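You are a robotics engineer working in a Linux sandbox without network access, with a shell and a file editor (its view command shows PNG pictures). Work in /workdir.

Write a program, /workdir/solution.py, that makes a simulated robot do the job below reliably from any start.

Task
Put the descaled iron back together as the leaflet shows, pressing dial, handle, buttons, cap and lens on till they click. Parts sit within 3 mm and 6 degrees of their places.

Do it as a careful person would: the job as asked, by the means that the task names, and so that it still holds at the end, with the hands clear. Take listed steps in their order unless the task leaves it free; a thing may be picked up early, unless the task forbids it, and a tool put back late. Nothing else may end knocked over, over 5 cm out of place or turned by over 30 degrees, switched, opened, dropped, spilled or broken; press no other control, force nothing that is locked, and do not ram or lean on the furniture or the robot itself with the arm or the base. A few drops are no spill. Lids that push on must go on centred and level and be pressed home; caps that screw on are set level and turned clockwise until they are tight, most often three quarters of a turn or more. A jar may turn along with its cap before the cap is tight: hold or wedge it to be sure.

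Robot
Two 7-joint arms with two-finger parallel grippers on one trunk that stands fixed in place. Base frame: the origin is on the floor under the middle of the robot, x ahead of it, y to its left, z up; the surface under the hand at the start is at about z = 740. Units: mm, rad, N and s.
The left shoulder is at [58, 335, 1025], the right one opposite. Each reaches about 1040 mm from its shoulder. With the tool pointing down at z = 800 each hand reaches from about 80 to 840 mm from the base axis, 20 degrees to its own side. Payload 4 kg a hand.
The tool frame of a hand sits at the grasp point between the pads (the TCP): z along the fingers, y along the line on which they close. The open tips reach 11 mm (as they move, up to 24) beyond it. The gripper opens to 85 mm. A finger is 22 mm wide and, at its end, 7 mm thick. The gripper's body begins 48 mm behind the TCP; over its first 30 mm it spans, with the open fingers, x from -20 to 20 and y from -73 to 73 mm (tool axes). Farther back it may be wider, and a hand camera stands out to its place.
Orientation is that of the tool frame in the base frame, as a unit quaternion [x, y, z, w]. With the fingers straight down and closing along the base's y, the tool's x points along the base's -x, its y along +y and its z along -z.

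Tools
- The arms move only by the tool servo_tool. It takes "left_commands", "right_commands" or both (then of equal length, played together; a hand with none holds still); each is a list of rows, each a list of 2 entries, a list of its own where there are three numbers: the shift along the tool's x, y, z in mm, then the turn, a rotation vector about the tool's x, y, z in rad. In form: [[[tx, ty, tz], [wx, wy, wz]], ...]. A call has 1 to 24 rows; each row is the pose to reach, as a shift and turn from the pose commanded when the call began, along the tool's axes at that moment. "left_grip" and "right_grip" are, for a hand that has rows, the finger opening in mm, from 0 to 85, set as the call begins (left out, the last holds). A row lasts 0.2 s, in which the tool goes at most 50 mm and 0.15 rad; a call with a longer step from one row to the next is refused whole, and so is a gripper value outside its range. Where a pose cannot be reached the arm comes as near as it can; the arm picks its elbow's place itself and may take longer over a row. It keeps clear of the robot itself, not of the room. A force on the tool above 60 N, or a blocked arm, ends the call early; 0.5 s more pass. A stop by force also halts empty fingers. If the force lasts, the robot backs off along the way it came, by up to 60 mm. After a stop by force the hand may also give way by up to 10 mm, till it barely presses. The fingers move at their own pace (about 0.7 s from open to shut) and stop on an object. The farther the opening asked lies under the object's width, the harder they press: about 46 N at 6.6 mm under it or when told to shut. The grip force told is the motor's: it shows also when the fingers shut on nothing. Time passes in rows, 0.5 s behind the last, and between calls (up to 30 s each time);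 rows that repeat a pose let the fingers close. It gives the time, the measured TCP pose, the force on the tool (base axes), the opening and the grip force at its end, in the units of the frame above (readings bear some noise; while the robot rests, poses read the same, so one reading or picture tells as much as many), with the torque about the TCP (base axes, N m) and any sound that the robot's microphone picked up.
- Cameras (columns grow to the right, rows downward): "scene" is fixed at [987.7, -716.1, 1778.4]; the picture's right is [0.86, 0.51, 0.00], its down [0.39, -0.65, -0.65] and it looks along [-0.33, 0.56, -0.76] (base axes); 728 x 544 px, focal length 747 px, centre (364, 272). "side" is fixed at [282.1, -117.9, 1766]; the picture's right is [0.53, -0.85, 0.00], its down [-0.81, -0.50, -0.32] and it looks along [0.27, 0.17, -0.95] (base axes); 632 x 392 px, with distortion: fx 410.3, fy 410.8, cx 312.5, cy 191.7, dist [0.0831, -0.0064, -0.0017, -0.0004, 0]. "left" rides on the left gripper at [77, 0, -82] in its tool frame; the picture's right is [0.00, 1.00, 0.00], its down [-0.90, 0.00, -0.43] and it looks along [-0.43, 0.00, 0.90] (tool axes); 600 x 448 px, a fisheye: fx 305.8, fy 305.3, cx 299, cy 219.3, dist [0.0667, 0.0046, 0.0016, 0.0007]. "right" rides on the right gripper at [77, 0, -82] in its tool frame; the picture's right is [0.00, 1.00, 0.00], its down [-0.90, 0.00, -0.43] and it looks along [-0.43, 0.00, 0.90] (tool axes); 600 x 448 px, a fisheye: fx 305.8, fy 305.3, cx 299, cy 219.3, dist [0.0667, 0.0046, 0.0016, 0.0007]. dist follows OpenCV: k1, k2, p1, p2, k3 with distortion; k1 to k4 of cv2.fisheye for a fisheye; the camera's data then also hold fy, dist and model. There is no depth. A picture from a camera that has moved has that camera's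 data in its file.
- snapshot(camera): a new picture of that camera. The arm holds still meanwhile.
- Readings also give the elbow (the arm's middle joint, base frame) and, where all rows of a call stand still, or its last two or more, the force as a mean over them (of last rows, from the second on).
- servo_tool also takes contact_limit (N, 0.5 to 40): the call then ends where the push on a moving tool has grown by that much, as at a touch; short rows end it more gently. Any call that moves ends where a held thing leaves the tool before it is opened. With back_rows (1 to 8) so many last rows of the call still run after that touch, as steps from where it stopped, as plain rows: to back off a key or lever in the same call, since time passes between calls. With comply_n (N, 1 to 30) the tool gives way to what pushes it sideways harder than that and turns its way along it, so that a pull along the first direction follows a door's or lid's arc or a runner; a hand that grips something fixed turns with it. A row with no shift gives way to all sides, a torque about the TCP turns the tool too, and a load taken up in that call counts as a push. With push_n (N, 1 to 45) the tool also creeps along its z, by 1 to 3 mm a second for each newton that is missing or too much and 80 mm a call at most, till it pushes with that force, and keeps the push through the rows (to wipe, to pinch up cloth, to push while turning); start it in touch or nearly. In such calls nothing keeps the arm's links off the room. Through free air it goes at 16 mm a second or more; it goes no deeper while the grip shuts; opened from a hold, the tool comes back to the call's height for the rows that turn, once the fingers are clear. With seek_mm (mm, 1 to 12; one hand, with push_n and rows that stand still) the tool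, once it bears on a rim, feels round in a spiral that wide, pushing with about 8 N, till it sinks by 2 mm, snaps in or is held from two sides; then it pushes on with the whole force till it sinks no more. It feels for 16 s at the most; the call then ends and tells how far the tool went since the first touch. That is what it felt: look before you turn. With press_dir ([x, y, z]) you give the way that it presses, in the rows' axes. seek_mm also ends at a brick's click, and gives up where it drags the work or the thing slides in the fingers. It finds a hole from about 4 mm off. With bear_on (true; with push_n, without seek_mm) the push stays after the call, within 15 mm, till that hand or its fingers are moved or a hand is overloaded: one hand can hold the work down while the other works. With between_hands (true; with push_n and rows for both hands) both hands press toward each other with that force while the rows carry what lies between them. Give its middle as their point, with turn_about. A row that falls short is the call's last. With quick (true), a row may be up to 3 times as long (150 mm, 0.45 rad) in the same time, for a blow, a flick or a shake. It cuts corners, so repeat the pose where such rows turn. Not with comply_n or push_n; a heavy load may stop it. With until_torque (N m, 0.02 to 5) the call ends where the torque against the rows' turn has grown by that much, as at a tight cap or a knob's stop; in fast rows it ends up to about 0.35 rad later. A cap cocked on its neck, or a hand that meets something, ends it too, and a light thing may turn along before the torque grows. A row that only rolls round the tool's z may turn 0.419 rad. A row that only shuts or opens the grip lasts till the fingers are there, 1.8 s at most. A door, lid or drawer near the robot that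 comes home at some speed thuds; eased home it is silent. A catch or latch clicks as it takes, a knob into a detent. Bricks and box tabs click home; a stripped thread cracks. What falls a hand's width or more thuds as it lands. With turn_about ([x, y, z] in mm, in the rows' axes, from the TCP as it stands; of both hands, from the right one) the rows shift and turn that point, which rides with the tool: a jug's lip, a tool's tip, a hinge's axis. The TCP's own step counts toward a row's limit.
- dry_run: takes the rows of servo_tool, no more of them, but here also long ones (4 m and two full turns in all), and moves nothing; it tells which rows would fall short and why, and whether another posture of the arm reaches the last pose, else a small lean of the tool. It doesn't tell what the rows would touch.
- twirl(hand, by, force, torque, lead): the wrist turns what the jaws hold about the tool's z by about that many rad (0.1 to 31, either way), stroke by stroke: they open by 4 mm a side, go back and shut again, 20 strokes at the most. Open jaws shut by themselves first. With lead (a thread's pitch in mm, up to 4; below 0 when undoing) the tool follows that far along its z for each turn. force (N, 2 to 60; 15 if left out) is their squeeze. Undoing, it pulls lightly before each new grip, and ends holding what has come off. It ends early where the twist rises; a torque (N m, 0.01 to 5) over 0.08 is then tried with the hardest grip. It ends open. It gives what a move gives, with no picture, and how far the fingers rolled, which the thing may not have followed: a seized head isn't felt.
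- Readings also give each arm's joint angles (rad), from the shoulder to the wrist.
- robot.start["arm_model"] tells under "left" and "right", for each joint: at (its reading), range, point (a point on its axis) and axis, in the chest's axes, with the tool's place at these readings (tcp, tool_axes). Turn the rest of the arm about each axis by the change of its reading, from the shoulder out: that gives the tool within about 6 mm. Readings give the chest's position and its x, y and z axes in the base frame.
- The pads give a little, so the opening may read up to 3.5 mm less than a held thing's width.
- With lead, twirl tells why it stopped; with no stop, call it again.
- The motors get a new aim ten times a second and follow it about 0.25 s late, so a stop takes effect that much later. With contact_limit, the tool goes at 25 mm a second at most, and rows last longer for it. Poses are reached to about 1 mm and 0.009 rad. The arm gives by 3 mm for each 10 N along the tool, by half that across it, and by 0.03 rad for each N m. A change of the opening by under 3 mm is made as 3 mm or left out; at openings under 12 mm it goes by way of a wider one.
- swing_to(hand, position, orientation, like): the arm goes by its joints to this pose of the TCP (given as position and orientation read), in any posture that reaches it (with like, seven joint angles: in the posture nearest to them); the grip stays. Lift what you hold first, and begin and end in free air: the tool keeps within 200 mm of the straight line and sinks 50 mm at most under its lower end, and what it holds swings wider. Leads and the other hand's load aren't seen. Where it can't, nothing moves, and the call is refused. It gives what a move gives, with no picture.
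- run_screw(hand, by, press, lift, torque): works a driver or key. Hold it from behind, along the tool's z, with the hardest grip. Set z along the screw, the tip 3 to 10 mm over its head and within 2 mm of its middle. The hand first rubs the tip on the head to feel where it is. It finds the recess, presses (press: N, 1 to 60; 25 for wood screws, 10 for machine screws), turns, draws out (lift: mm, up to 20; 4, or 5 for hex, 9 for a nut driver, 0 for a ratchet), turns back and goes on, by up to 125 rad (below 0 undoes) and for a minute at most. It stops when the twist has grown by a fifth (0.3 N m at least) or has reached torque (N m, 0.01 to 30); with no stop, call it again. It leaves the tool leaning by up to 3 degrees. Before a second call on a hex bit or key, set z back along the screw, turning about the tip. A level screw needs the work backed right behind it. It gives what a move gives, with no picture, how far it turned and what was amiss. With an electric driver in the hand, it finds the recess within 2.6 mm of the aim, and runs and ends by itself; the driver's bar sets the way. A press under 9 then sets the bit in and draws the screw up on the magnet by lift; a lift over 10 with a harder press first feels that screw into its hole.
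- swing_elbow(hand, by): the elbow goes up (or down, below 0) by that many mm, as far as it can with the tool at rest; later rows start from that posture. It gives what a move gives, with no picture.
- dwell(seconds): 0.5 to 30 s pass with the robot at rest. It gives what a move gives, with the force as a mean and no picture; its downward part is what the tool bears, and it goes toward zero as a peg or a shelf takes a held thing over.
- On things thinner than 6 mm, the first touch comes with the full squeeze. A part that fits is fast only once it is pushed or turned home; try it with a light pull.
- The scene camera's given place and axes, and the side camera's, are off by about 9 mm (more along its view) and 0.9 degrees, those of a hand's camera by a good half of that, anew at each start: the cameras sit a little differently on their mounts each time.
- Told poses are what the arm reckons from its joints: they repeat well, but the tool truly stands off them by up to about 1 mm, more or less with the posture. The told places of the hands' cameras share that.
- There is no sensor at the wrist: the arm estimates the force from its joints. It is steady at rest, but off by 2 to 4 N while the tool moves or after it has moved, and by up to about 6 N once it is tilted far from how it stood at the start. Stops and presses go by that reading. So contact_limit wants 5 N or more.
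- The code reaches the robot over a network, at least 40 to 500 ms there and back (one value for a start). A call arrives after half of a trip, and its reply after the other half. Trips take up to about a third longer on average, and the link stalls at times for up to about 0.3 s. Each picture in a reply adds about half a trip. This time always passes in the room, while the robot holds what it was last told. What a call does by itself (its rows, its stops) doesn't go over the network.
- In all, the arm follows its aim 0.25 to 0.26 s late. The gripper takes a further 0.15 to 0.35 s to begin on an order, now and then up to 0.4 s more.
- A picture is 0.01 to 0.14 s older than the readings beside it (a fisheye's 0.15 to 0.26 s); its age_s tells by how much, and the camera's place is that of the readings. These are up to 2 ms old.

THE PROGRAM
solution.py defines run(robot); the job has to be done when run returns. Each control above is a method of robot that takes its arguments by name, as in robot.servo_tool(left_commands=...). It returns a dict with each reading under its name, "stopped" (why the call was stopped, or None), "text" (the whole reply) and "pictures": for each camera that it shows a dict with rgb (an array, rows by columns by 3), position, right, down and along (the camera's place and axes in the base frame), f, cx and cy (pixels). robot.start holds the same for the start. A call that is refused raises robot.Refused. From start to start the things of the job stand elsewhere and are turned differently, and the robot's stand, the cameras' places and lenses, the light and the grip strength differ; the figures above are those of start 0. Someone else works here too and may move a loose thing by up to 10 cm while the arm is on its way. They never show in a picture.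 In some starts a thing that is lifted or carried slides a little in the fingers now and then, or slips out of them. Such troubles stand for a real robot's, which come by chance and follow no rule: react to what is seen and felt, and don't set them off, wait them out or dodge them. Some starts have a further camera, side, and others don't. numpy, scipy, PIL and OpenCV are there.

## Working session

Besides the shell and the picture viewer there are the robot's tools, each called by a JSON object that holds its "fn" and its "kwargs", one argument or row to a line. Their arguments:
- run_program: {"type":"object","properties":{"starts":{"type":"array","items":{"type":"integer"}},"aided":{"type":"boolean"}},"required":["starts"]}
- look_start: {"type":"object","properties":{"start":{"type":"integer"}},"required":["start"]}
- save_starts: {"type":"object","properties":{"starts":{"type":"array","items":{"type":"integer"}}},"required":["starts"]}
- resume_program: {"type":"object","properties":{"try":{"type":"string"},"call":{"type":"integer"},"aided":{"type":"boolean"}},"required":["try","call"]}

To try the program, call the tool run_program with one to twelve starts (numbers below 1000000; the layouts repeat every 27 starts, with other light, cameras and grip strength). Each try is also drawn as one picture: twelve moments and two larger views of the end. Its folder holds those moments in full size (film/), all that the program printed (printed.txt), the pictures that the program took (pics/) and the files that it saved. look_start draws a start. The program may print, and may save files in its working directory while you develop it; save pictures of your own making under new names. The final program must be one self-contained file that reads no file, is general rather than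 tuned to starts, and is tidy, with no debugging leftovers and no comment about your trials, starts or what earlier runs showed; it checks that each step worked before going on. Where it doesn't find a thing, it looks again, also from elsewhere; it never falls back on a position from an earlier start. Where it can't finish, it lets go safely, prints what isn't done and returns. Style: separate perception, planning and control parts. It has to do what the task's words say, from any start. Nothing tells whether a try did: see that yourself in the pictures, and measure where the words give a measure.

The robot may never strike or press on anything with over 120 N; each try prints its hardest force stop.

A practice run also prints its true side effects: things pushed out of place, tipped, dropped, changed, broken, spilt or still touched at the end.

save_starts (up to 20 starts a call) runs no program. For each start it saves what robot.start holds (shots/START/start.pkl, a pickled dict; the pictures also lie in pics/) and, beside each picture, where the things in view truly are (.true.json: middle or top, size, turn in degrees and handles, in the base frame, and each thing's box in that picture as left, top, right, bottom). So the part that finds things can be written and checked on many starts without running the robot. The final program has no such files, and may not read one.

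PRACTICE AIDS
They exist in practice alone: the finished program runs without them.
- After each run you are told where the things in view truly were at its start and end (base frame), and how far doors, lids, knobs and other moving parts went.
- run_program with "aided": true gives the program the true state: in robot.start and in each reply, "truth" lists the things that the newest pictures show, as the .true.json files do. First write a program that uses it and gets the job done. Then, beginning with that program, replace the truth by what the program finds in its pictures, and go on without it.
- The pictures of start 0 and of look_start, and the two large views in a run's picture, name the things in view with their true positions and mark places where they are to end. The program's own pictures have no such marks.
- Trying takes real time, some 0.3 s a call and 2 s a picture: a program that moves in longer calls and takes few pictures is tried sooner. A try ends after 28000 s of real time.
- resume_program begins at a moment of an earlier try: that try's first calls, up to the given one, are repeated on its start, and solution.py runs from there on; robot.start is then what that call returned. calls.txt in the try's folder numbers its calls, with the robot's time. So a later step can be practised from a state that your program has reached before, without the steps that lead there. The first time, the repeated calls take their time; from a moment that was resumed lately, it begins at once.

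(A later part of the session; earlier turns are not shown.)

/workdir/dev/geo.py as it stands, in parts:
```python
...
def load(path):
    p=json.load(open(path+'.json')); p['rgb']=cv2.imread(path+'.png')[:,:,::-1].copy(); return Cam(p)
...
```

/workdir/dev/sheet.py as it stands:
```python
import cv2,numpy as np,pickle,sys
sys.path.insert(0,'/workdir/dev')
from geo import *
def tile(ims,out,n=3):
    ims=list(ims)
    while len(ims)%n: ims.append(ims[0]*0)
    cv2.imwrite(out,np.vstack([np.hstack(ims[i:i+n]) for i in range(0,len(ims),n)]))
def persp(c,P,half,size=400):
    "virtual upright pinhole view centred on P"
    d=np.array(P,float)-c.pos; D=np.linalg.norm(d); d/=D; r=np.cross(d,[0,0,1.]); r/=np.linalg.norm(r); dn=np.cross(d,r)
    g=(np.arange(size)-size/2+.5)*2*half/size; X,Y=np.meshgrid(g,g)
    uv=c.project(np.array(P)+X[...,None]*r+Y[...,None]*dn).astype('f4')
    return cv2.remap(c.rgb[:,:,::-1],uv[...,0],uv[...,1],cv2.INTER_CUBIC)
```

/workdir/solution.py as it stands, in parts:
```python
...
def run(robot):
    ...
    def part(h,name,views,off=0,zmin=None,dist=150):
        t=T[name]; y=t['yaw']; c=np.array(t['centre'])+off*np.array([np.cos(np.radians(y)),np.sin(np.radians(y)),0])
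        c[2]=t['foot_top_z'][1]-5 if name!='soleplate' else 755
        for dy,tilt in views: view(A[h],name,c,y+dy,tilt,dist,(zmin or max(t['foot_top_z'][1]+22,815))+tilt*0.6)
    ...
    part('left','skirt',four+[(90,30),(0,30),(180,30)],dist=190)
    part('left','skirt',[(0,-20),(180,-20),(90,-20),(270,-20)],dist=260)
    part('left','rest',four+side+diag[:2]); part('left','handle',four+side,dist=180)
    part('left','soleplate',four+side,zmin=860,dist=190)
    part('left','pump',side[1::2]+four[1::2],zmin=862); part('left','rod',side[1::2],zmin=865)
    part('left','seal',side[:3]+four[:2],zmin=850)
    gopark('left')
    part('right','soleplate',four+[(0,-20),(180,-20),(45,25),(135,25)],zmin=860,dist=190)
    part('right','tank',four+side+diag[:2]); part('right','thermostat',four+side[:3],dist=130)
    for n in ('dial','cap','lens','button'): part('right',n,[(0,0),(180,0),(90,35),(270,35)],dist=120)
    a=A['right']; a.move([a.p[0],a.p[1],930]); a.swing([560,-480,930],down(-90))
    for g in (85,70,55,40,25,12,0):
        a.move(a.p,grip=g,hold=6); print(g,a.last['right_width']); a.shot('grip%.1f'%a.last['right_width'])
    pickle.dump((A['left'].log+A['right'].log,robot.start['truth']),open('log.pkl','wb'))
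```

```bash
cd /workdir; mkdir -p src
cat > src/10_geometry.py <<'E'
"""Reassembles the cordless steam iron in the order of its leaflet.

Parts: geometry, shapes, perception, planning, control, the job. Units: mm, rad, N.
A pose is a 4x4 matrix; a part's frame has its origin under its foot and x toward the iron's nose.
"""
import cv2
import numpy as np
from scipy.spatial.transform import Rotation

# ======================================================================================
# Geometry
# ======================================================================================

HANDS = ("left", "right")
UP = np.array([0.0, 0.0, 1.0])


def rot_z(angle):
    c, s = np.cos(angle), np.sin(angle)
    return np.array([[c, -s, 0], [s, c, 0], [0, 0, 1.0]])


def rot_y(angle):
    c, s = np.cos(angle), np.sin(angle)
    return np.array([[c, 0, s], [0, 1.0, 0], [-s, 0, c]])


def frame(position=(0, 0, 0), rotation=np.eye(3)):
    pose = np.eye(4)
    pose[:3, :3], pose[:3, 3] = rotation, position
    return pose


def level(x, y, z, yaw=0.0):
    return frame((x, y, z), rot_z(yaw))


def twist(vector):
    """The pose with the given shift (first three) and rotation vector (last three)."""
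    return frame(vector[:3], cv2.Rodrigues(np.array(vector[3:6], float))[0])


def untwist(pose):
    return np.r_[pose[:3, 3], Rotation.from_matrix(pose[:3, :3]).as_rotvec()]


def inverse(pose):
    return frame(-pose[:3, :3].T @ pose[:3, 3], pose[:3, :3].T)


def apply(pose, points):
    return np.asarray(points, float) @ pose[:3, :3].T + pose[:3, 3]


def shifted(pose, x=0.0, y=0.0, z=0.0):
    return frame(pose[:3, 3] + (x, y, z), pose[:3, :3])


def yaw_of(pose):
    return np.arctan2(pose[1, 0], pose[0, 0])


def lean_of(pose):
    return np.arccos(np.clip(pose[2, 2], -1, 1))


def wrap(angle):
    return (angle + np.pi) % (2 * np.pi) - np.pi


def unit(vectors):
    return vectors / np.maximum(np.linalg.norm(vectors, axis=-1, keepdims=True), 1e-12)


def pointing_down(yaw, tilt=0.0):
    """Tool axes with the fingers down; at yaw 0 the camera is on the -x side and tilt swings the tips to +x."""
    return rot_z(yaw) @ rot_y(-tilt) @ np.diag([-1.0, 1.0, -1.0])


def circle(diameter, x=0.0, y=0.0, sides=24):
    angles = np.arange(sides) * 2 * np.pi / sides
    return np.c_[x + diameter / 2 * np.cos(angles), y + diameter / 2 * np.sin(angles)]


def rounded(corners, radius):
    """The outline with its sharp corners rounded."""
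    corners, outline = np.asarray(corners, float), []
    for before, corner, after in zip(np.roll(corners, 1, 0), corners, np.roll(corners, -1, 0)):
        back, ahead = unit(before - corner), unit(after - corner)
        turn = np.pi - np.arccos(np.clip(back @ ahead, -1, 1))
        if turn < 0.6 or radius <= 0:
            outline.append(corner)
            continue
        reach = radius * np.tan(turn / 2)
        centre = corner + unit(back + ahead) * np.hypot(reach, radius)
        start = np.r_[corner + back * reach - centre, 0]
        outline += [centre + (rot_z(turn * k / 5) @ start)[:2] for k in range(6)]
    return np.array(outline)


def mirrored(half, radius=0.0):
    """An outline from its half at y > 0, given from the nose to the back."""
    other = [(x, -y) for x, y in half[::-1] if y > 0]
    return rounded(list(half) + other, radius)


def slab(back, front, width, radius=0.0):
    return mirrored([(front, width / 2), (back, width / 2)], radius)


def bow(back, nose, width, power, radius, cut=None):
    """The iron's pointed outline, cut off square at x = cut."""
    stations = np.linspace(nose, back if cut is None else cut, 14 if cut is None else 8)
    return mirrored([(x, width / 2 * (1 - ((x - back) / (nose - back)) ** power)) for x in stations], radius)


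class Solid:
    """A convex body between two outlines with matching corners."""

    def __init__(self, low, bottom, top, high=None, drawn=True):
        self.low = np.c_[low, np.full(len(low), float(bottom))]
        self.high = np.c_[low if high is None else high, np.full(len(low), float(top))]
        self.drawn = drawn
        low_next, high_next = np.roll(self.low, -1, 0), np.roll(self.high, -1, 0)
        self.sides = unit(np.cross(high_next - self.low, self.high - low_next))
        self.normals = np.vstack([self.sides, UP, -UP])
        self.corners = np.vstack([self.low, self.high])
        self.offsets = (self.corners @ self.normals.T).max(0)
        self.centre = self.corners.mean(0)
        self.radius = np.linalg.norm(self.corners - self.centre, axis=1).max()

    def distance(self, points):
        """A lower bound of the distance to the body, negative inside it."""
        return (points @ self.normals.T - self.offsets).max(-1)

    def hides(self, points, eye, margin=0.0):
        """Which of the points the body hides from the eye."""
        rays = unit(points - eye)
        near = np.linalg.norm(np.cross(rays, self.centre - eye), axis=1) < self.radius + 2 * margin
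        at_point = points[near] @ self.normals.T - self.offsets - margin
        at_eye = eye @ self.normals.T - self.offsets - margin
        crossing = at_point / (at_point - at_eye + 1e-12)
        enter = np.where(at_point > 0, np.where(at_eye < 0, crossing, 2.0), 0.0).max(1)
        leave = np.where((at_point <= 0) & (at_eye > 0), crossing, 1.0).min(1)
        near[near] = enter < leave
        return near

    def edges(self):
        """Start, end and the normals of the two adjoining faces, for every edge."""
        up = np.tile(UP, (len(self.low), 1))
        return [(self.high, np.roll(self.high, -1, 0), up, self.sides),
                (self.low, np.roll(self.low, -1, 0), -up, self.sides),
                (self.low, self.high, np.roll(self.sides, 1, 0), self.sides)]


def rim(outline, height):
    """The edges of a hole in a level face."""
    start = np.c_[outline, np.full(len(outline), float(height))]
    end = np.roll(start, -1, 0)
    return start, end, np.tile(UP, (len(start), 1)), unit(np.cross(UP, end - start))


class Shape:
    """Solids and holes, with sample points along the edges that a camera can see."""

    def __init__(self, solids, rims=(), spacing=2.0):
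        self.solids = solids
        groups = [(k, *edge) for k, solid in enumerate(solids) if solid.drawn for edge in solid.edges()]
        groups += [(-1, *edge) for edge in rims]
        rows = []
        for owner, start, end, first, second in groups:
            for a, b, n1, n2 in zip(start, end, first, second):
                count = max(1, round(np.linalg.norm(b - a) / spacing))
                along = (np.arange(count)[:, None] + 0.5) / count
                rows.append(np.c_[a + along * (b - a), np.tile(np.r_[unit(b - a), n1, n2, owner], (count, 1))])
        rows = np.vstack(rows)
        beside = rows[:, :3] + 0.3 * (rows[:, 9:12] - rows[:, 6:9] * (abs(rows[:, 8:9]) > 0.99))
        for k, solid in enumerate(solids):
            keep = (solid.distance(beside) > 0) | (rows[:, 12] == k) | (rows[:, 12] < 0)
            rows, beside = rows[keep], beside[keep]
        self.points, self.tangents, self.first, self.second = (rows[:, i:i + 3] for i in (0, 3, 6, 9))
        self.owner = rows[:, 12].astype(int)
        self.crease = (self.first * self.second).sum(1) < 0.8
        self.corners = np.vstack([solid.corners for solid in solids])
        self.height = self.corners[:, 2].max()
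        self.reach = np.linalg.norm(self.corners[:, :2], axis=1).max()

    def seen_from(self, eye):
        """Indices of the edge samples in sight of the eye (given in the shape's frame)."""
        facing_first = ((eye - self.points) * self.first).sum(1) > 0
        facing_second = ((eye - self.points) * self.second).sum(1) > 0
        outline = facing_first != facing_second
        index = np.flatnonzero(np.where(self.owner < 0, facing_first, outline | (facing_first & self.crease)))
        lifted = self.points[index] + 0.3 * unit(eye - self.points[index]) + 0.05 * UP
        for k, solid in enumerate(self.solids):
            keep = ~solid.hides(lifted, eye) | (self.owner[index] == k)
            index, lifted = index[keep], lifted[keep]
        return index

    def hides(self, points, eye, margin=0.0):
        return np.any([solid.hides(points, eye, margin) for solid in self.solids], axis=0)

    def distance(self, points):
        return np.min([solid.distance(points) for solid in self.solids], axis=0)
E
cat > dev/eng.py <<'E'
exec(open('/workdir/src/10_geometry.py').read())
import pickle
np.set_printoptions(suppress=True,linewidth=170,precision=2)
NOM=frame((77,0,-82),rot_y(np.radians(-25.5))@np.array([[0,-1,0],[1,0,0],[0,0,1.]]))
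class View:
    def __init__(s,p,hand,w=85.2):
        u,_,vt=np.linalg.svd(np.array([p['right'],p['down'],p['along']]).T)
        s.tool=frame(p['position'],u@vt)@inverse(NOM); s.hand=hand; s.w=w; s.rgb=p['rgb']
        s.f=np.array([p['f'],p['fy']]); s.c=np.array([p['cx'],p['cy']]); s.k=p['dist']
        s.lab=cv2.GaussianBlur(cv2.cvtColor(s.rgb.astype('f4')/255,cv2.COLOR_RGB2Lab),(0,0),0.6)
    def project(s,q):
        r=np.hypot(q[...,0],q[...,1]); th=np.arctan2(r,q[...,2]); t2=th*th; k=s.k
        d=th*(1+t2*(k[0]+t2*(k[1]+t2*(k[2]+t2*k[3]))))/np.maximum(r,1e-9)
        return q[...,:2]*d[...,None]*s.f+s.c
def match(v,T,sh,idx,R):
    q=apply(T,sh.points[idx]); uv=v.project(q); t=unit(v.project(q+sh.tangents[idx]@T[:3,:3].T*0.1)-uv); n=np.c_[-t[:,1],t[:,0]]
    ss=np.arange(-R-1,R+1.01,0.5); prof=0
    for k in (-1.5,0,1.5):
        g=(uv[:,None]+ss[None,:,None]*n[:,None]+k*t[:,None]).astype('f4')
        prof=prof+cv2.remap(v.lab,g[...,0],g[...,1],cv2.INTER_CUBIC,borderMode=cv2.BORDER_REPLICATE)/3
    g=np.linalg.norm(prof[:,2:]-prof[:,:-2],axis=2); s1=ss[2:-2]; c=g[:,1:-1]
    sc=np.where((c>=g[:,:-2])&(c>g[:,2:]),c*np.exp(-0.5*(s1/(0.7*R))**2),0); j=sc.argmax(1); i=np.arange(len(j))
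    a,b,cc=g[i,j],g[i,j+1],g[i,j+2]; off=s1[j]+0.25*(a-cc)/np.minimum(a-2*b+cc,-1e-6)
    w=np.clip((b-1.5)/5,0,1)*(sc[i,j]>0)*(uv>3).all(1)*(uv<[596,444]).all(1)
    return n,(uv*n).sum(1)+np.clip(off,-R,R),w
def tipz(w): return 11+13*np.sqrt(max(0,1-(w/85.2)**2)) 
def hand_block(w):
    t=tipz(w); S=[]
    for sy in (1,-1):
        def box(x,y0,y1): return slab(-x,x,abs(y1-y0))+[0,sy*(y0+y1)/2]
        S.append(Solid(box(11,w/2,w/2+16),t-38,t,box(11,w/2,w/2+7)))
        S.append(Solid(box(21,5,45+w/3),-60,t-30,box(20,w/2+2,w/2+40)))
    S.append(Solid(slab(-38,38,76),-120,-48))
    return Shape(S,spacing=50)
E
cat > dev/fitm.py <<'E'
import sys; sys.path.insert(0,'/workdir/dev')
from eng import *
from sheet import tile
L,T=pickle.load(open('/workdir/runs/006_start13/log.pkl','rb'))
D={}
for t in T: D.setdefault(t['name'].split()[-1],t)
V=[View(l[1],l[5],float(l[0][4:]) if l[0][:4]=='grip' else 85.2) for l in L]
def cyl(d,z0,z1,x=0,y=0,d1=None): return Solid(circle(d,x,y),z0,z1,None if d1 is None else circle(d1,x,y))
M={}
def model(name,**P):
    def deco(f): M[name]=(f,P); return f
    return deco
@model('skirt',b0=-110,n0=114,w0=110,b1=-107.5,n1=110,w1=104,p=2.9,r=4,h=16,rx=-89.7,ry=16,dh=7.8,fx=8.2,ds=17,px0=-56.5,px1=-18,pw=28.6)
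def _(b0,n0,w0,b1,n1,w1,p,r,h,rx,ry,dh,fx,ds,px0,px1,pw):
    return Shape([Solid(bow(b0,n0,w0,p,r),0,h,bow(b1,n1,w1,p,r))],[rim(o,h) for o in (circle(dh,rx,ry),circle(dh,rx,-ry),circle(dh,fx),circle(ds,50.2),slab(px0,px1,pw))])
@model('soleplate',b0=-113,n0=118,w0=112,h0=4,b1=-109,n1=110,w1=102,p=2.9,r=4,h=16,rx=-91.7,ry=16,dp=6.5,fx=6.2,ds=17,px0=-58.5,px1=-20,pw=27)
def _(b0,n0,w0,h0,b1,n1,w1,p,r,h,rx,ry,dp,fx,ds,px0,px1,pw):
    return Shape([Solid(bow(b0,n0,w0,p,r),0,h0),Solid(bow(b1,n1,w1,p,r),h0,h)]+[cyl(dp,h,43,x,y) for x,y in ((rx,ry),(rx,-ry),(fx,0))],[rim(o,h) for o in (circle(ds,48.2),slab(px0,px1,pw))])
@model('handle',b=-86,f=86,wr=46,wf=48,wb=30,x1=-54,x2=16,x3=64,wn=28,r=7,h0=14,h=24,ins=0.7,py=12.5,dp=9,rx=70.5,dr=16.5,lx=-70,dl=6)
def _(b,f,wr,wf,wb,x1,x2,x3,wn,r,h0,h,ins,py,dp,rx,dr,lx,dl):
    S=[]
    for z0,z1,i in ((0,h0,0),(h0,h,ins)):
        S+=[Solid(mirrored([(x1+7,wb/2-i),(x1-2,wr/2-i),(b+i,wr/2-i)],r*0.7),z0,z1),Solid(slab(x1,x2,wb-2*i),z0,z1),Solid(mirrored([(f-i,wn/2-i),(x3,wf/2-i),(x2+2,wf/2-i),(x2-6,wb/2-i)],r*0.7),z0,z1)]
    return Shape(S+[cyl(dl,h,29.5,lx)],[rim(o,h) for o in (circle(dp,41,py),circle(dp,41,-py),circle(dr,rx))])
@model('tank',b0=-160,n0=54,w0=100,cut=-51,r=2,h0=13,ins=1.5,h1=19,tb=-51,tx=-1,tf=17,tw=47,tn=27,tr=4,h=54,py=12,dp=13.3,rx=4.8,dr=8.7,nx=35,dn=13,hn=27,di=8)
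def _(b0,n0,w0,cut,r,h0,ins,h1,tb,tx,tf,tw,tn,tr,h,py,dp,rx,dr,nx,dn,hn,di):
    return Shape([Solid(bow(b0,n0,w0,2.9,r,cut),0,h0),Solid(bow(b0,n0-2*ins,w0-2*ins,2.9,r,cut),h0,h1),Solid(mirrored([(tf,tn/2),(tx,tw/2),(tb,tw/2)],tr),h1,h),cyl(dn,h1,hn,nx)],[rim(circle(dp,-23.9,py),h),rim(circle(dp,-23.9,-py),h),rim(circle(dr,rx),h),rim(circle(di,nx),hn)])
@model('rest',w0=95,r=6,h0=14,b1=-18,f1=17,w1=91,h1=34,b2=-17,f2=14,w2=48,tb=-17,tf=14,tw=45,h=55,kb=-9,kf=7,kw=21,kh=65)
def _(w0,r,h0,b1,f1,w1,h1,b2,f2,w2,tb,tf,tw,h,kb,kf,kw,kh):
    return Shape([Solid(slab(-19,19,w0,r),0,h0),Solid(slab(b1,f1,w1,r*0.7),h0,h1,slab(b2,f2,w2,1)),Solid(slab(tb,tf,tw,1),h1,h),Solid(slab(kb,kf,kw,0.5),h,kh)])
@model('thermostat',l=36,w=26,r=3,h0=14,l1=31,w1=20,r1=2,h1=20,dc=12,h2=27,ds=6,h=37)
def _(l,w,r,h0,l1,w1,r1,h1,dc,h2,ds,h):
    return Shape([Solid(slab(-l/2,l/2,w,r),0,h0),Solid(slab(-l1/2,l1/2,w1,r1),h0,h1),cyl(dc,h1,h2),cyl(ds,h2,h)],spacing=1.5)
@model('seal',d=16,h=31.5,di=6)
def _(d,h,di): return Shape([cyl(d,0,h)],[rim(circle(di),32)],spacing=1.5)
@model('lens',d=16,h=13)
def _(d,h): return Shape([cyl(d,0,h)],spacing=1.5)
@model('button',d=18,h=14)
def _(d,h): return Shape([cyl(d,0,h)],spacing=1.5)
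@model('cap',d=21,h=16)
def _(d,h): return Shape([cyl(d,0,h)],spacing=1.5)
@model('dial',d=53,h=15)
def _(d,h): return Shape([Solid(circle(d,sides=40),0,h)])
@model('pump',d=12,h0=34,ds=7.5,h=67,bw=30,bh=22)
def _(d,h0,ds,h,bw,bh): return Shape([cyl(d,bh,h0),cyl(ds,h0,h),Solid(slab(-bw/2,bw/2,bw,3),6,bh)],spacing=1.5)
@model('rod',d0=14,d=16,h0=54,ds=7,h=104,bw=30,bh=40)
def _(d0,d,h0,ds,h,bw,bh): return Shape([cyl(d0,h0,h,d1=d),cyl(ds,bh,h0),Solid(slab(-bw/2,bw/2,bw,3),6,bh)],spacing=1.5)
@model('pads',x=10,t=11,l=37.5,th=6.5,g=0)
def _(x,t,l,th,g):
    return Shape([Solid(slab(-x,x,th)+[0,s*(42.6+g+th/2)],t-l,t) for s in (1,-1)])
import os
ST='/workdir/dev/fit.pkl'
if os.path.exists(ST): X=pickle.load(open(ST,'rb'))
else:
    he=pickle.load(open('/workdir/dev/he13.pkl','rb')); X={}
    for h in he:
        for i in range(6): X[h,i]=he[h][i]
    for n,t in D.items():
        for i,v in enumerate((*t['centre'][:2],np.radians(t['yaw']))): X['pose',n,i]=v
    X['table']=740.
    X['pose','skirt',1]-=1;X['pose','skirt',2]+=np.radians(1.3);X['pose','handle',2]+=np.radians(.9);X['pose','soleplate',2]+=np.radians(1);X['pose','soleplate',0]-=.7
    p=rot_z(np.radians(-105))@[0,1.3,0]; X['pose','tank',0]+=p[0];X['pose','tank',1]+=p[1]
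for n,(f,P) in M.items():
    for k,v in P.items(): X.setdefault((n,k),float(v))
def shape(n,X): f,P=M[n]; return f(**{k:X[n,k] for k in P})
def c_from_o(n,i,X):
    v=V[i]; m=NOM@twist([X[v.hand,k] for k in range(6)])
    if n=='pads': return inverse(m)
    t=shifted(v.tool,*[X.get(('view',i,k),0) for k in range(3)])
    return inverse(t@m)@level(X['pose',n,0],X['pose',n,1],X['table'],X['pose',n,2])
HB=hand_block(85.2)
def visible(n,i,sh,X):
    Tm=c_from_o(n,i,X); idx=sh.seen_from(inverse(Tm)[:3,3])
    if n!='pads':
        m=inverse(c_from_o('pads',i,X)); idx=idx[~HB.hides(apply(m@Tm,sh.points[idx]),m[:3,3],1.5)]
    else: idx=idx[(sh.points[idx,2]>X['pads','t']-12)|(abs(sh.points[idx,1])<43.5+X['pads','g'])]
    return idx
def views(n): return [i for i,l in enumerate(L) if l[0]==n] if n!='pads' else [2,7,9,10,17,52,53,58,65,68,72]
def solve(names,free,Rs,sig):
    X0=dict(X)
    for R in Rs:
        sh={n:shape(n,X) for n in names}; sh2={}
        for k in free:
            if k[0] in M: sh2[k]=shape(k[0],{**X,k:X[k]+1e-4})
        A=[];b=[];W=[]
        for n in names:
            for i in views(n):
                idx=visible(n,i,sh[n],X); Tm=c_from_o(n,i,X); v=V[i]
                if len(idx)==0: continue
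                nn,tg,w=match(v,Tm,sh[n],idx,R); f=lambda Tm,s:(v.project(apply(Tm,s.points[idx]))*nn).sum(1)
                f0=f(Tm,sh[n]); J=np.zeros((len(idx),len(free)))
                for j,k in enumerate(free):
                    if k[0]==n:
                        if len(sh2[k].points)==len(sh[n].points): J[:,j]=(f(Tm,sh2[k])-f0)/1e-4
                    elif k=='table' or k[0]==v.hand or k[:2]==('pose',n) or k[:2]==('view',i): J[:,j]=(f(c_from_o(n,i,{**X,k:X[k]+1e-5}),sh[n])-f0)/1e-5
                if abs(J).max()>1e4: J[abs(J)>1e4]=0
                A.append(J);b.append(tg-f0);W.append(w)
        A=np.vstack(A);b=np.concatenate(b);W=np.concatenate(W); d=np.zeros(len(free))
        s=np.array([sig(k) for k in free]); pr=np.array([(0 if k[0]=='view' else X0[k])-X[k] for k in free])
        for it in range(6):
            w=W/(1+((b-A@d)/max(0.4,R/5))**2)
            d=np.linalg.solve(A.T@(A*w[:,None])+np.diag(1/s**2),A.T@(w*b)+pr/s**2)
        for k,x in zip(free,d): X[k]+=x
        print(R,len(b),round(np.median(abs((b-A@d)[W>0.5])),3),end=' | ')
    print()
def sig(k):
    if k[0] in HANDS: return 5 if k[1]<3 else .02
    if k[0]=='pose': return 3 if k[2]<2 else .03
    if k[0]=='view': return 0.03
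    return 0.5
def pose_keys(n): return [('pose',n,i) for i in range(3)] if n!='pads' else []
def dim_keys(n): return [(n,k) for k in M[n][1]]
def show(n): print(n,' '.join('%s=%.1f'%(k,X[n,k]) if k!='p' else 'p=%.2f'%X[n,k] for k in M[n][1]),'' if n=='pads' else np.array([X['pose',n,0],X['pose',n,1],np.degrees(X['pose',n,2])]))
def draw(n,i,size=450):
    sh=shape(n,X); idx=visible(n,i,sh,X); uv=V[i].project(apply(c_from_o(n,i,X),sh.points[idx])); lo,hi=uv.min(0),uv.max(0); c=(lo+hi)/2; s=size/((hi-lo).max()*1.15)
    im=cv2.warpAffine(V[i].rgb[:,:,::-1],np.array([[s,0,size/2-s*c[0]],[0,s,size/2-s*c[1]]]),(size,size),flags=cv2.INTER_CUBIC)
    for u in (uv-c)*s+size/2: cv2.circle(im,tuple((u*16).round().astype(int)),14,(255,0,255),-1,cv2.LINE_AA,4)
    cv2.putText(im,str(i),(5,20),0,0.6,(0,0,255),2); return im
def save(): pickle.dump(X,open(ST,'wb'))
HE=[(h,i) for h in HANDS for i in range(6)]
E
cat > dev/f1.py <<'E'
from fitm import *
N=['skirt','soleplate','handle','tank']
solve(N,sum([pose_keys(n) for n in N],[]),(4,3),sig)
solve(N,HE+sum([pose_keys(n)+dim_keys(n) for n in N],[]),(4,3,3,2,2,2),sig)
solve(N,HE+sum([pose_keys(n)+dim_keys(n) for n in N],[]),(2,2,1.5,1.5),sig)
for n in N: show(n)
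for h in HANDS: print(np.array([X[h,i]*(1 if i<3 else 57.3) for i in range(6)]))
save()
tile([draw(n,i) for n,I in (('skirt',(4,)),('soleplate',(30,48,44,29)),('handle',(19,22)),('tank',(54,55,57,52,56))) for i in I],'/workdir/v/a.png',4)
E
cd dev; rm -f fit.pkl; time python3 f1.py
```

```text
4 24884 0.912 | 3 24882 0.8 | 
4 24882 0.524 | 3 24267 0.467 | 3 24428 0.45 | 2 23884 0.419 | 2 24006 0.417 | 2 24047 0.419 | 
2 23972 0.397 | 2 23608 0.399 | 1.5 23758 0.369 | 1.5 23703 0.367 | 
skirt b0=-110.6 n0=113.1 w0=110.0 b1=-107.9 n1=111.6 w1=104.2 p=2.75 r=5.5 h=16.1 rx=-90.0 ry=16.0 dh=7.0 fx=8.2 ds=17.0 px0=-57.1 px1=-18.7 pw=28.6 [564.11 304.89   0.82]
soleplate b0=-113.0 n0=116.1 w0=111.4 h0=3.7 b1=-109.1 n1=109.1 w1=103.0 p=2.75 r=5.2 h=16.0 rx=-91.6 ry=16.1 dp=6.1 fx=6.4 ds=16.8 px0=-58.5 px1=-21.3 pw=26.9 [551.96 117.3  -92.99]
handle b=-85.6 f=86.0 wr=45.6 wf=47.9 wb=28.1 x1=-54.6 x2=16.2 x3=65.3 wn=29.7 r=9.5 h0=13.9 h=24.2 ins=-0.0 py=12.6 dp=9.2 rx=71.1 dr=17.2 lx=-68.9 dl=6.1 [462.95 419.52  13.49]
tank b0=-161.1 n0=57.0 w0=94.5 cut=-50.0 r=4.6 h0=13.0 ins=-0.3 h1=14.9 tb=-50.0 tx=-0.1 tf=21.1 tw=48.0 tn=29.9 tr=5.2 h=54.1 py=12.5 dp=13.5 rx=6.1 dr=8.8 nx=36.5 dn=12.8 hn=29.2 di=8.7 [ 616.61 -110.15 -104.13]
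[ 0.75  0.32 -5.88 -0.2   0.43 -0.22]
[-0.46  5.48  6.47 -0.09  0.16 -0.77]
real	0m11.675s
user	0m13.047s
sys	0m0.373s
```

View /workdir/v/a.png

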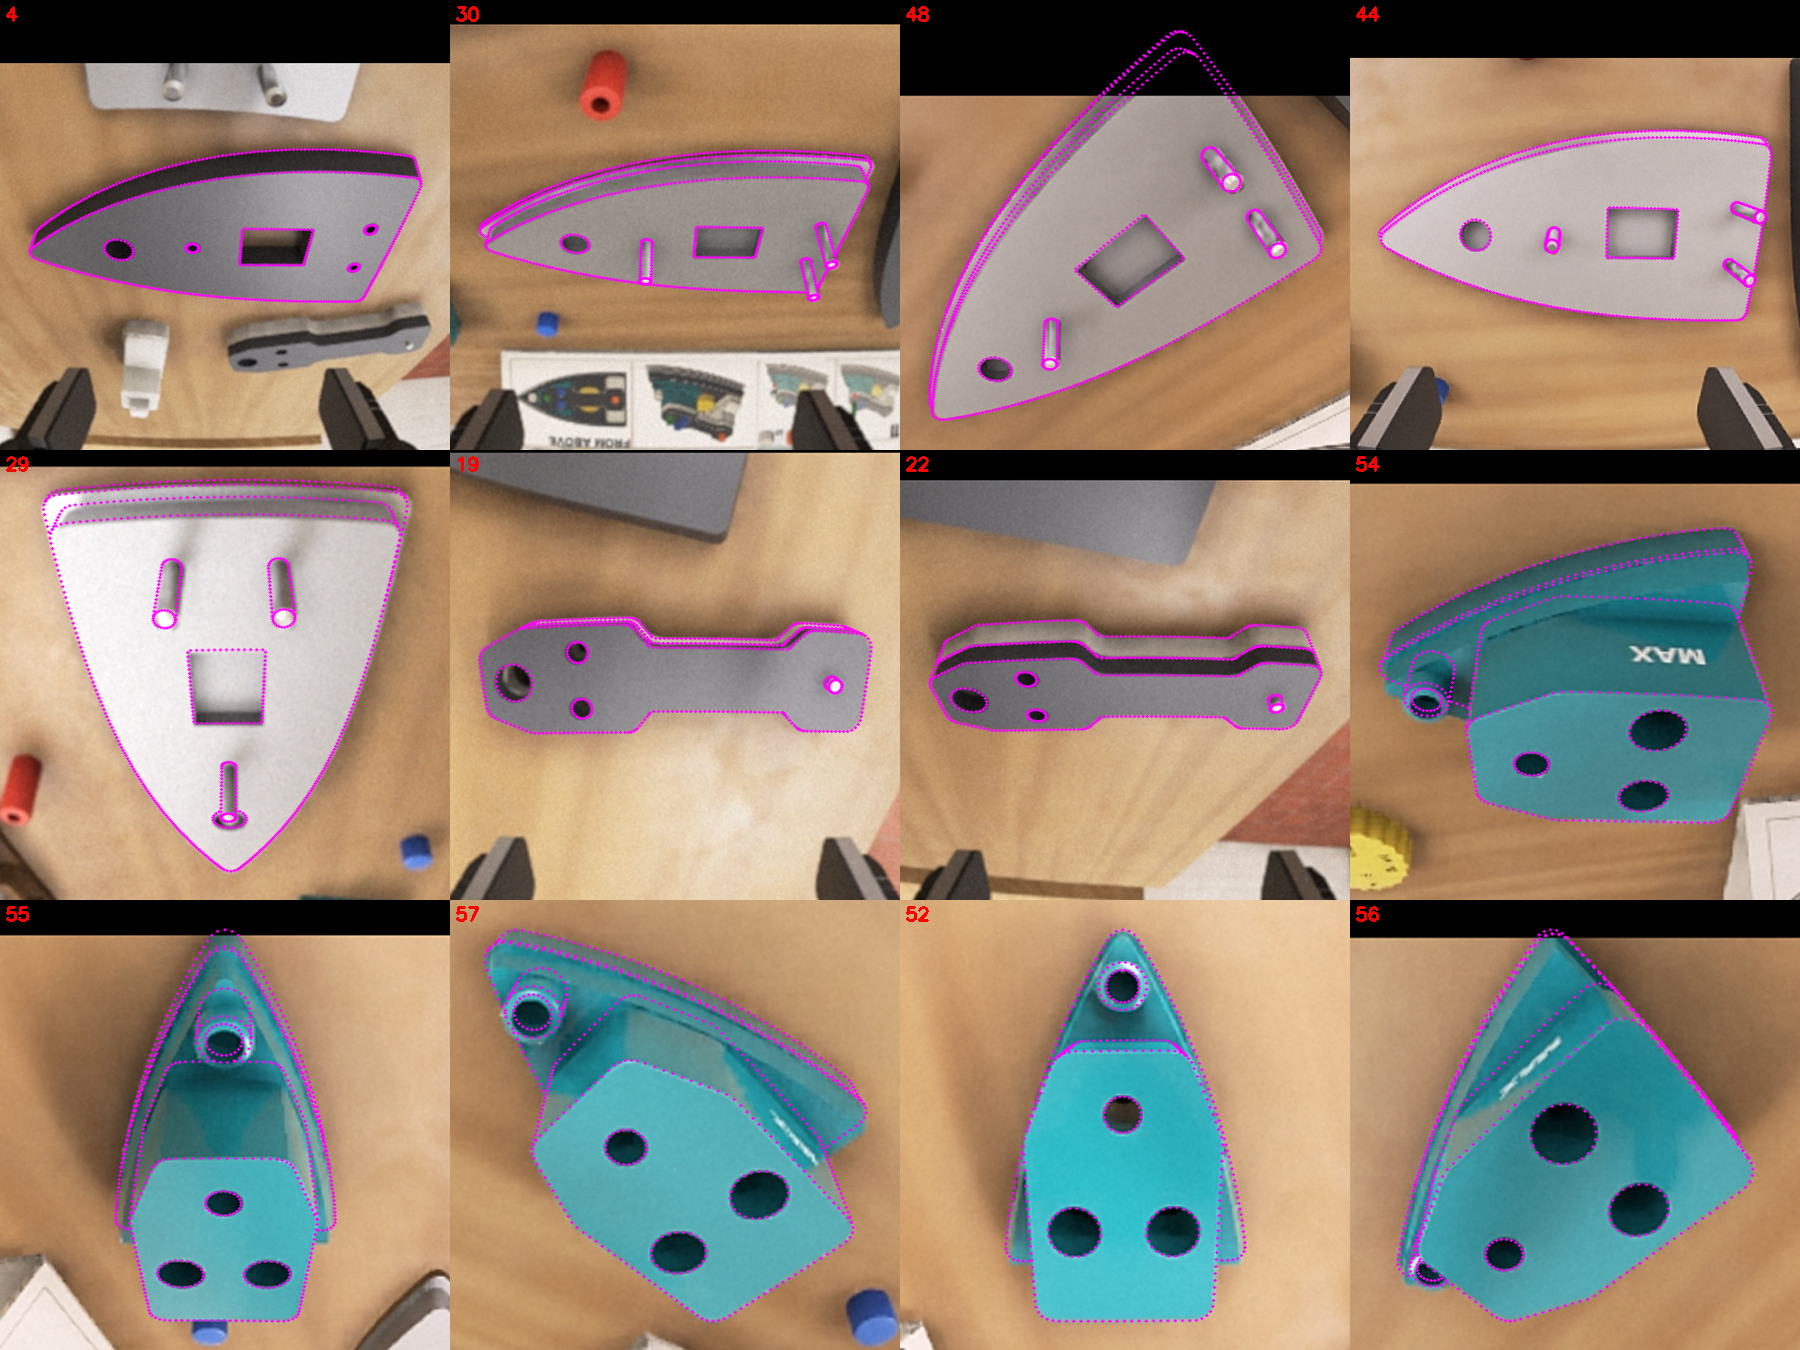

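```bash
cd /workdir/dev; python3 - <<'E'
s=open('fitm.py').read()
s=s.replace("return Shape([Solid(bow(b0,n0,w0,2.9,r,cut),0,h0),Solid(bow(b0,n0-2*ins,w0-2*ins,2.9,r,cut),h0,h1)","return Shape([Solid(bow(b0,n0,w0,2.75,r,cut),0,h0),Solid(bow(b0,n0-2*ins,w0-2*ins,2.75,r,cut),h0,h1)")
open('fitm.py','w').write(s)
E
cat > f2.py <<'E'
from fitm import *
X['tank','h1']=23.5;X['tank','h0']=14;X['tank','ins']=1.5;X['tank','r']=2;X['tank','hn']=30;X['tank','n0']=54.5;X['tank','w0']=98
N=['skirt','soleplate','handle','tank']
VK=[('view',i,k) for n in N for i in views(n) for k in range(3)]
for k in VK: X.setdefault(k,0.)
solve(['tank'],pose_keys('tank')+dim_keys('tank'),(4,3,3,2,2),sig)
solve(N,HE+VK+sum([pose_keys(n)+dim_keys(n) for n in N],[]),(2,2,2,1.5,1.5,1.5),sig)
for n in N: show(n)
for h in HANDS: print(np.array([X[h,i]*(1 if i<3 else 57.3) for i in range(6)]))
print(np.array([X[k] for k in VK]).reshape(-1,3).T)
N2=['rest','thermostat','seal','lens','button','cap','dial','pump','rod','pads']
solve(N2,sum([pose_keys(n) for n in N2],[]),(5,4,3),sig)
solve(N2,sum([pose_keys(n)+dim_keys(n) for n in N2],[]),(6,5,4,4,3,3,2,2,2),sig)
for n in N2: show(n)
save()
tile([draw(n,i,380) for n,I in (('tank',(54,55,57)),('rest',(9,10,11,13,14,15,16,17)),('thermostat',(59,63,64)),('pump',(32,34)),('rod',(36,)),('seal',(38,)),('pads',(9,58))) for i in I],'/workdir/v/a.png',5)
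E
time python3 f2.py
```

```text
4 4687 0.398 | 3 4618 0.317 | 3 4580 0.316 | 2 4589 0.298 | 2 4659 0.297 | 
2 24422 0.359 | 2 24278 0.362 | 2 24306 0.361 | 1.5 24340 0.34 | 1.5 24451 0.337 | 1.5 24475 0.336 | 
skirt b0=-110.9 n0=113.1 w0=110.2 b1=-108.1 n1=111.7 w1=104.3 p=2.75 r=5.7 h=16.1 rx=-90.1 ry=16.0 dh=7.0 fx=8.1 ds=17.0 px0=-57.2 px1=-18.8 pw=28.6 [564.17 304.9    0.62]
soleplate b0=-113.3 n0=115.2 w0=112.5 h0=4.1 b1=-109.3 n1=109.8 w1=102.3 p=2.75 r=5.1 h=16.0 rx=-91.8 ry=16.0 dp=6.1 fx=6.4 ds=16.7 px0=-58.7 px1=-21.4 pw=27.2 [552.12 117.21 -93.14]
handle b=-85.8 f=86.2 wr=45.7 wf=48.0 wb=28.1 x1=-54.7 x2=16.1 x3=65.4 wn=30.0 r=10.2 h0=13.8 h=24.2 ins=-0.0 py=12.6 dp=9.2 rx=71.2 dr=17.2 lx=-69.0 dl=6.1 [462.97 419.53  13.3 ]
tank b0=-160.9 n0=58.6 w0=96.8 cut=-49.9 r=3.6 h0=13.9 ins=3.1 h1=24.2 tb=-50.1 tx=-0.1 tf=21.3 tw=48.2 tn=30.1 tr=5.5 h=54.0 py=12.5 dp=13.5 rx=6.2 dr=8.8 nx=36.4 dn=13.2 hn=31.9 di=8.6 [ 616.64 -110.09 -104.03]
[ 0.82  0.25 -6.03 -0.22  0.38 -0.03]
[-0.47  5.54  6.15 -0.11  0.18 -0.85]
[[ 0.02 -0.02  0.01 -0.01  0.03 -0.01 -0.01 -0.02  0.02  0.04  0.05  0.03  0.06 -0.02 -0.    0.05 -0.04 -0.02 -0.   -0.03 -0.06 -0.03 -0.03  0.02 -0.02 -0.    0.
   0.03  0.02 -0.03  0.03  0.07 -0.   -0.03 -0.01  0.    0.   -0.06]
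 [ 0.01 -0.01 -0.03  0.04  0.03 -0.05 -0.04  0.04  0.01  0.01  0.02  0.    0.02  0.02 -0.02 -0.    0.01  0.    0.01 -0.02 -0.01 -0.02 -0.02  0.03 -0.02 -0.04 -0.03
   0.02  0.02  0.01  0.01  0.03  0.   -0.01  0.    0.   -0.03 -0.  ]
 [ 0.01 -0.01 -0.01 -0.    0.02 -0.01  0.   -0.    0.    0.    0.02 -0.   -0.01 -0.03 -0.01 -0.   -0.01 -0.    0.   -0.   -0.01  0.   -0.02  0.   -0.   -0.    0.01
   0.02 -0.02 -0.02  0.    0.   -0.    0.   -0.01 -0.    0.01 -0.02]]
5 10816 0.952 | 4 10820 0.856 | 3 10821 0.758 | 
6 10816 0.684 | 5 10683 0.566 | 4 10503 0.501 | 4 10443 0.497 | 3 10505 0.453 | 3 10539 0.462 | 2 10666 0.417 | 2 10663 0.411 | 2 10670 0.411 | 
rest w0=96.0 r=7.2 h0=14.7 b1=-18.8 f1=16.2 w1=95.7 h1=33.9 b2=-17.1 f2=15.6 w2=47.8 tb=-16.2 tf=15.8 tw=43.8 h=54.1 kb=-8.2 kf=6.5 kw=20.1 kh=64.9 [625.51 451.67 -11.66]
thermostat l=36.2 w=26.1 r=3.1 h0=13.1 l1=32.0 w1=19.9 r1=2.2 h1=19.9 dc=12.1 h2=27.1 ds=5.9 h=36.9 [ 460.68 -172.13 -109.47]
seal d=16.0 h=31.7 di=5.8 [450.93 103.92  -7.56]
lens d=15.9 h=13.2 [ 408.05 -222.56  122.06]
button d=17.9 h=14.0 [657.45  16.03  28.05]
cap d=20.7 h=15.5 [ 499.52 -258.92  167.48]
dial d=52.5 h=14.6 [ 701.74 -229.99  -10.98]
pump d=12.7 h0=34.9 ds=7.6 h=66.7 bw=29.8 bh=22.1 [390.36  51.79 -88.94]
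rod d0=14.6 d=16.4 h0=54.0 ds=7.1 h=104.5 bw=29.9 bh=40.3 [391.76 -49.34 -87.97]
pads x=10.7 t=11.4 l=37.9 th=6.8 g=1.0 
real	0m14.217s
user	0m17.548s
sys	0m0.416s
```

View /workdir/v/a.png

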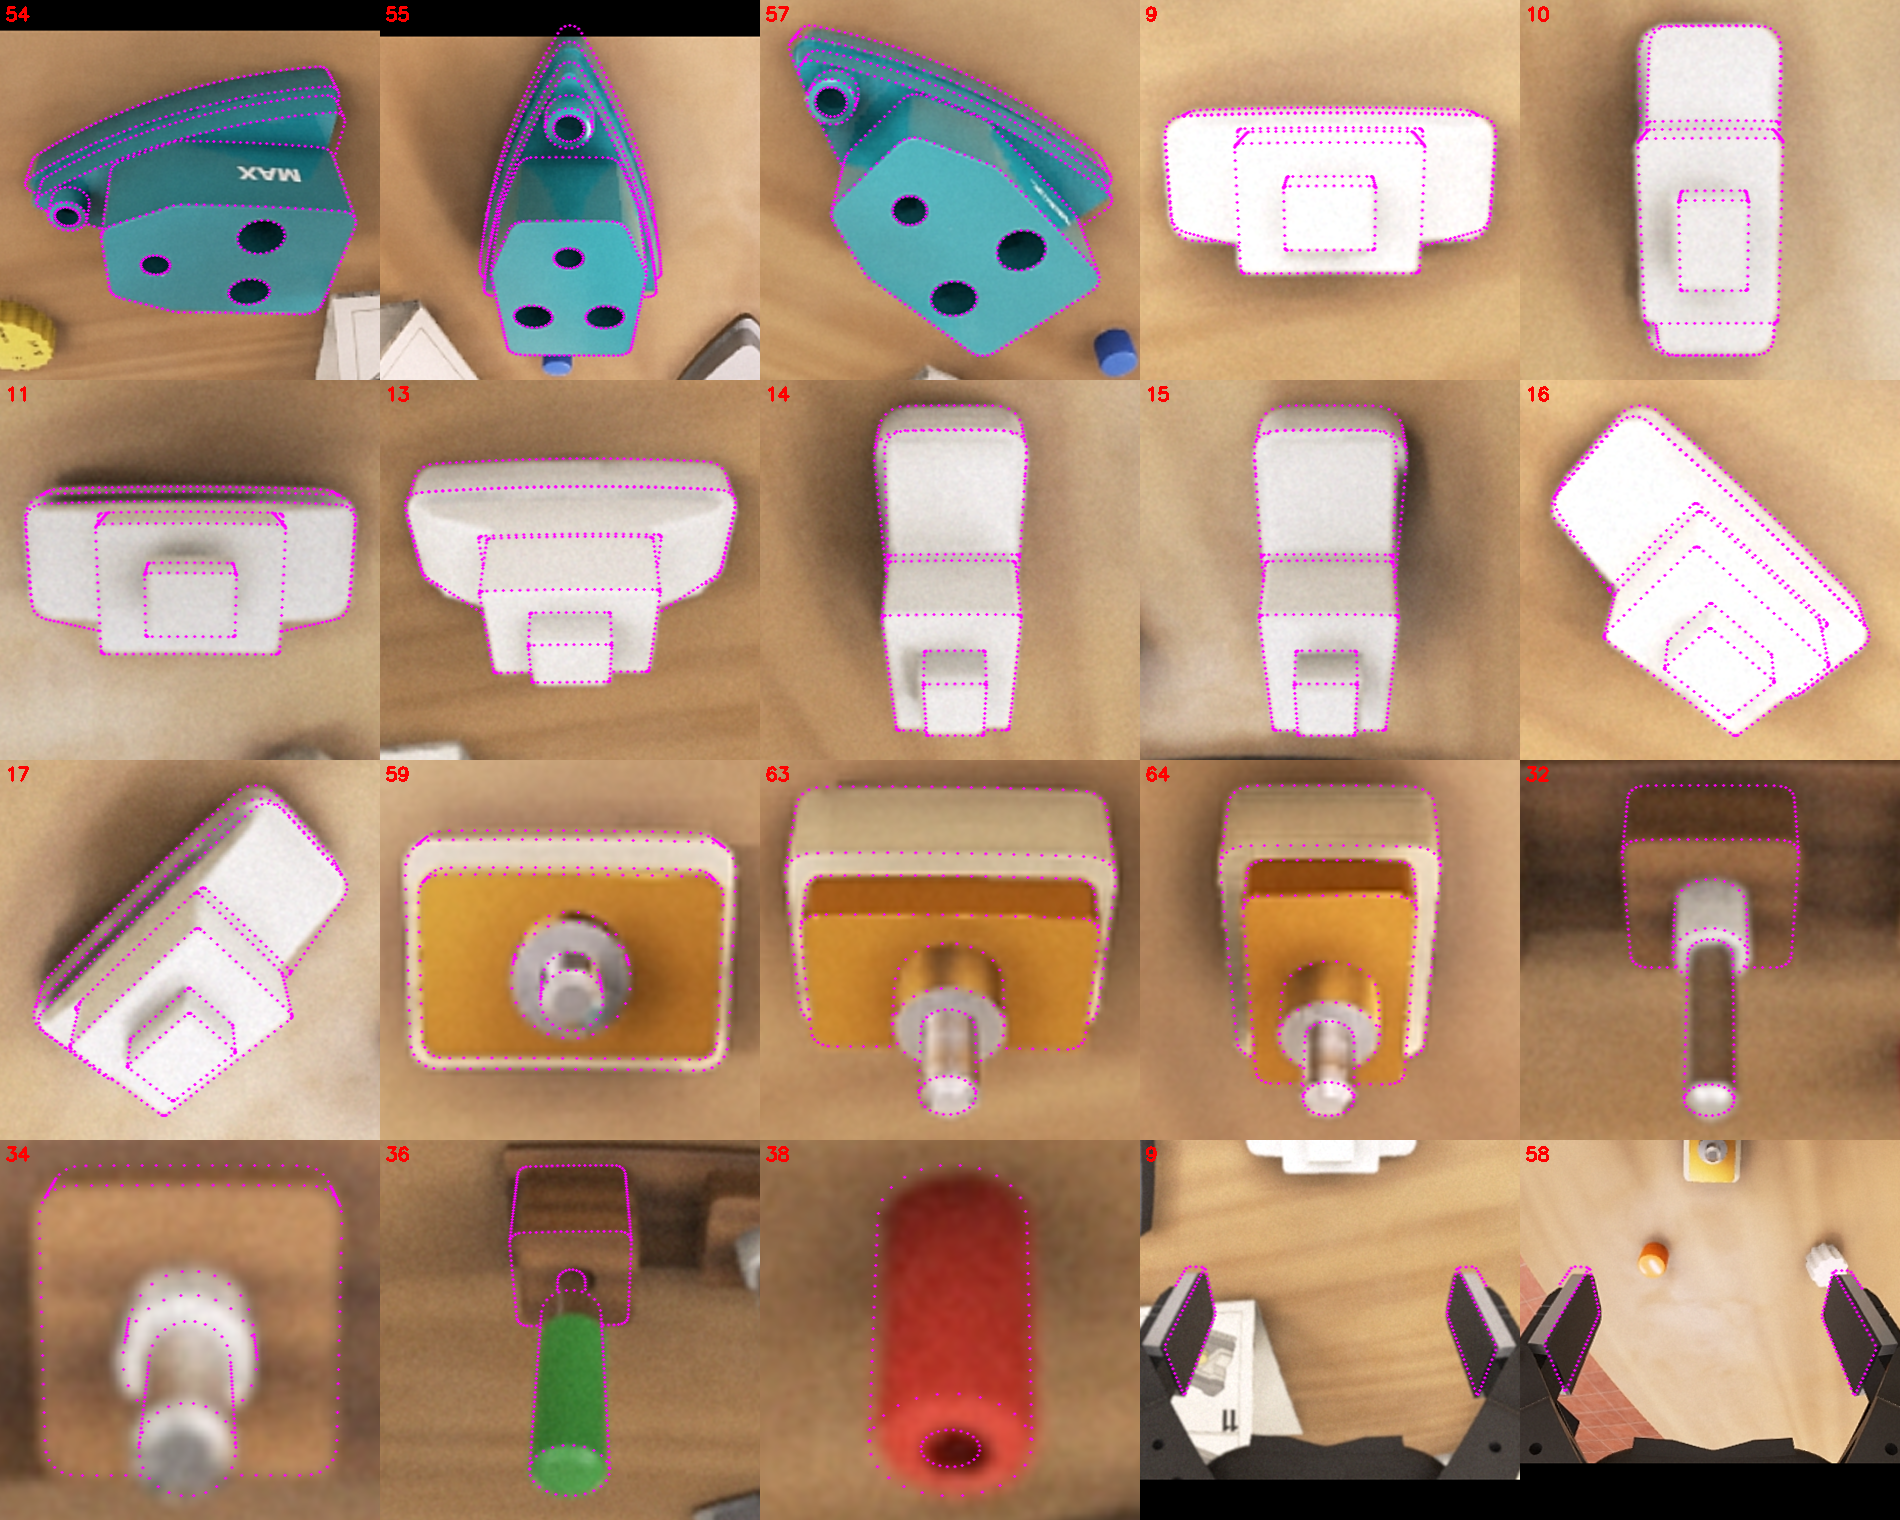

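```bash
cd /workdir/dev; cat > f3.py <<'E'
from fitm import *
ims=[]
for i in (58,9,78,81):
    v=V[i]; Tm=c_from_o('pads',i,X); t={58:11,9:11,78:22.5,81:24}[i]; w=v.w
    P=np.array([[x,w/2+y,z] for x in (-11,11) for y in (0,6) for z in (t,t-37.5)])
    uv=v.project(apply(Tm,P)); c=uv.mean(0)+[8,0]; s=5.5; size=(600,850)
    im=cv2.warpAffine((255*(v.rgb[:,:,::-1]/255.)**0.6).astype('u1'),np.array([[s,0,300-s*c[0]],[0,s,425-s*c[1]]]),size,flags=cv2.INTER_CUBIC)
    for u in (uv-c)*s+[300,425]: cv2.circle(im,tuple((u*16).round().astype(int)),40,(255,0,255),-1,cv2.LINE_AA,4)
    ims.append(im)
tile(ims[:3],'/workdir/v/a.png',3)
E
python3 f3.py
```

```text
(no output)
```

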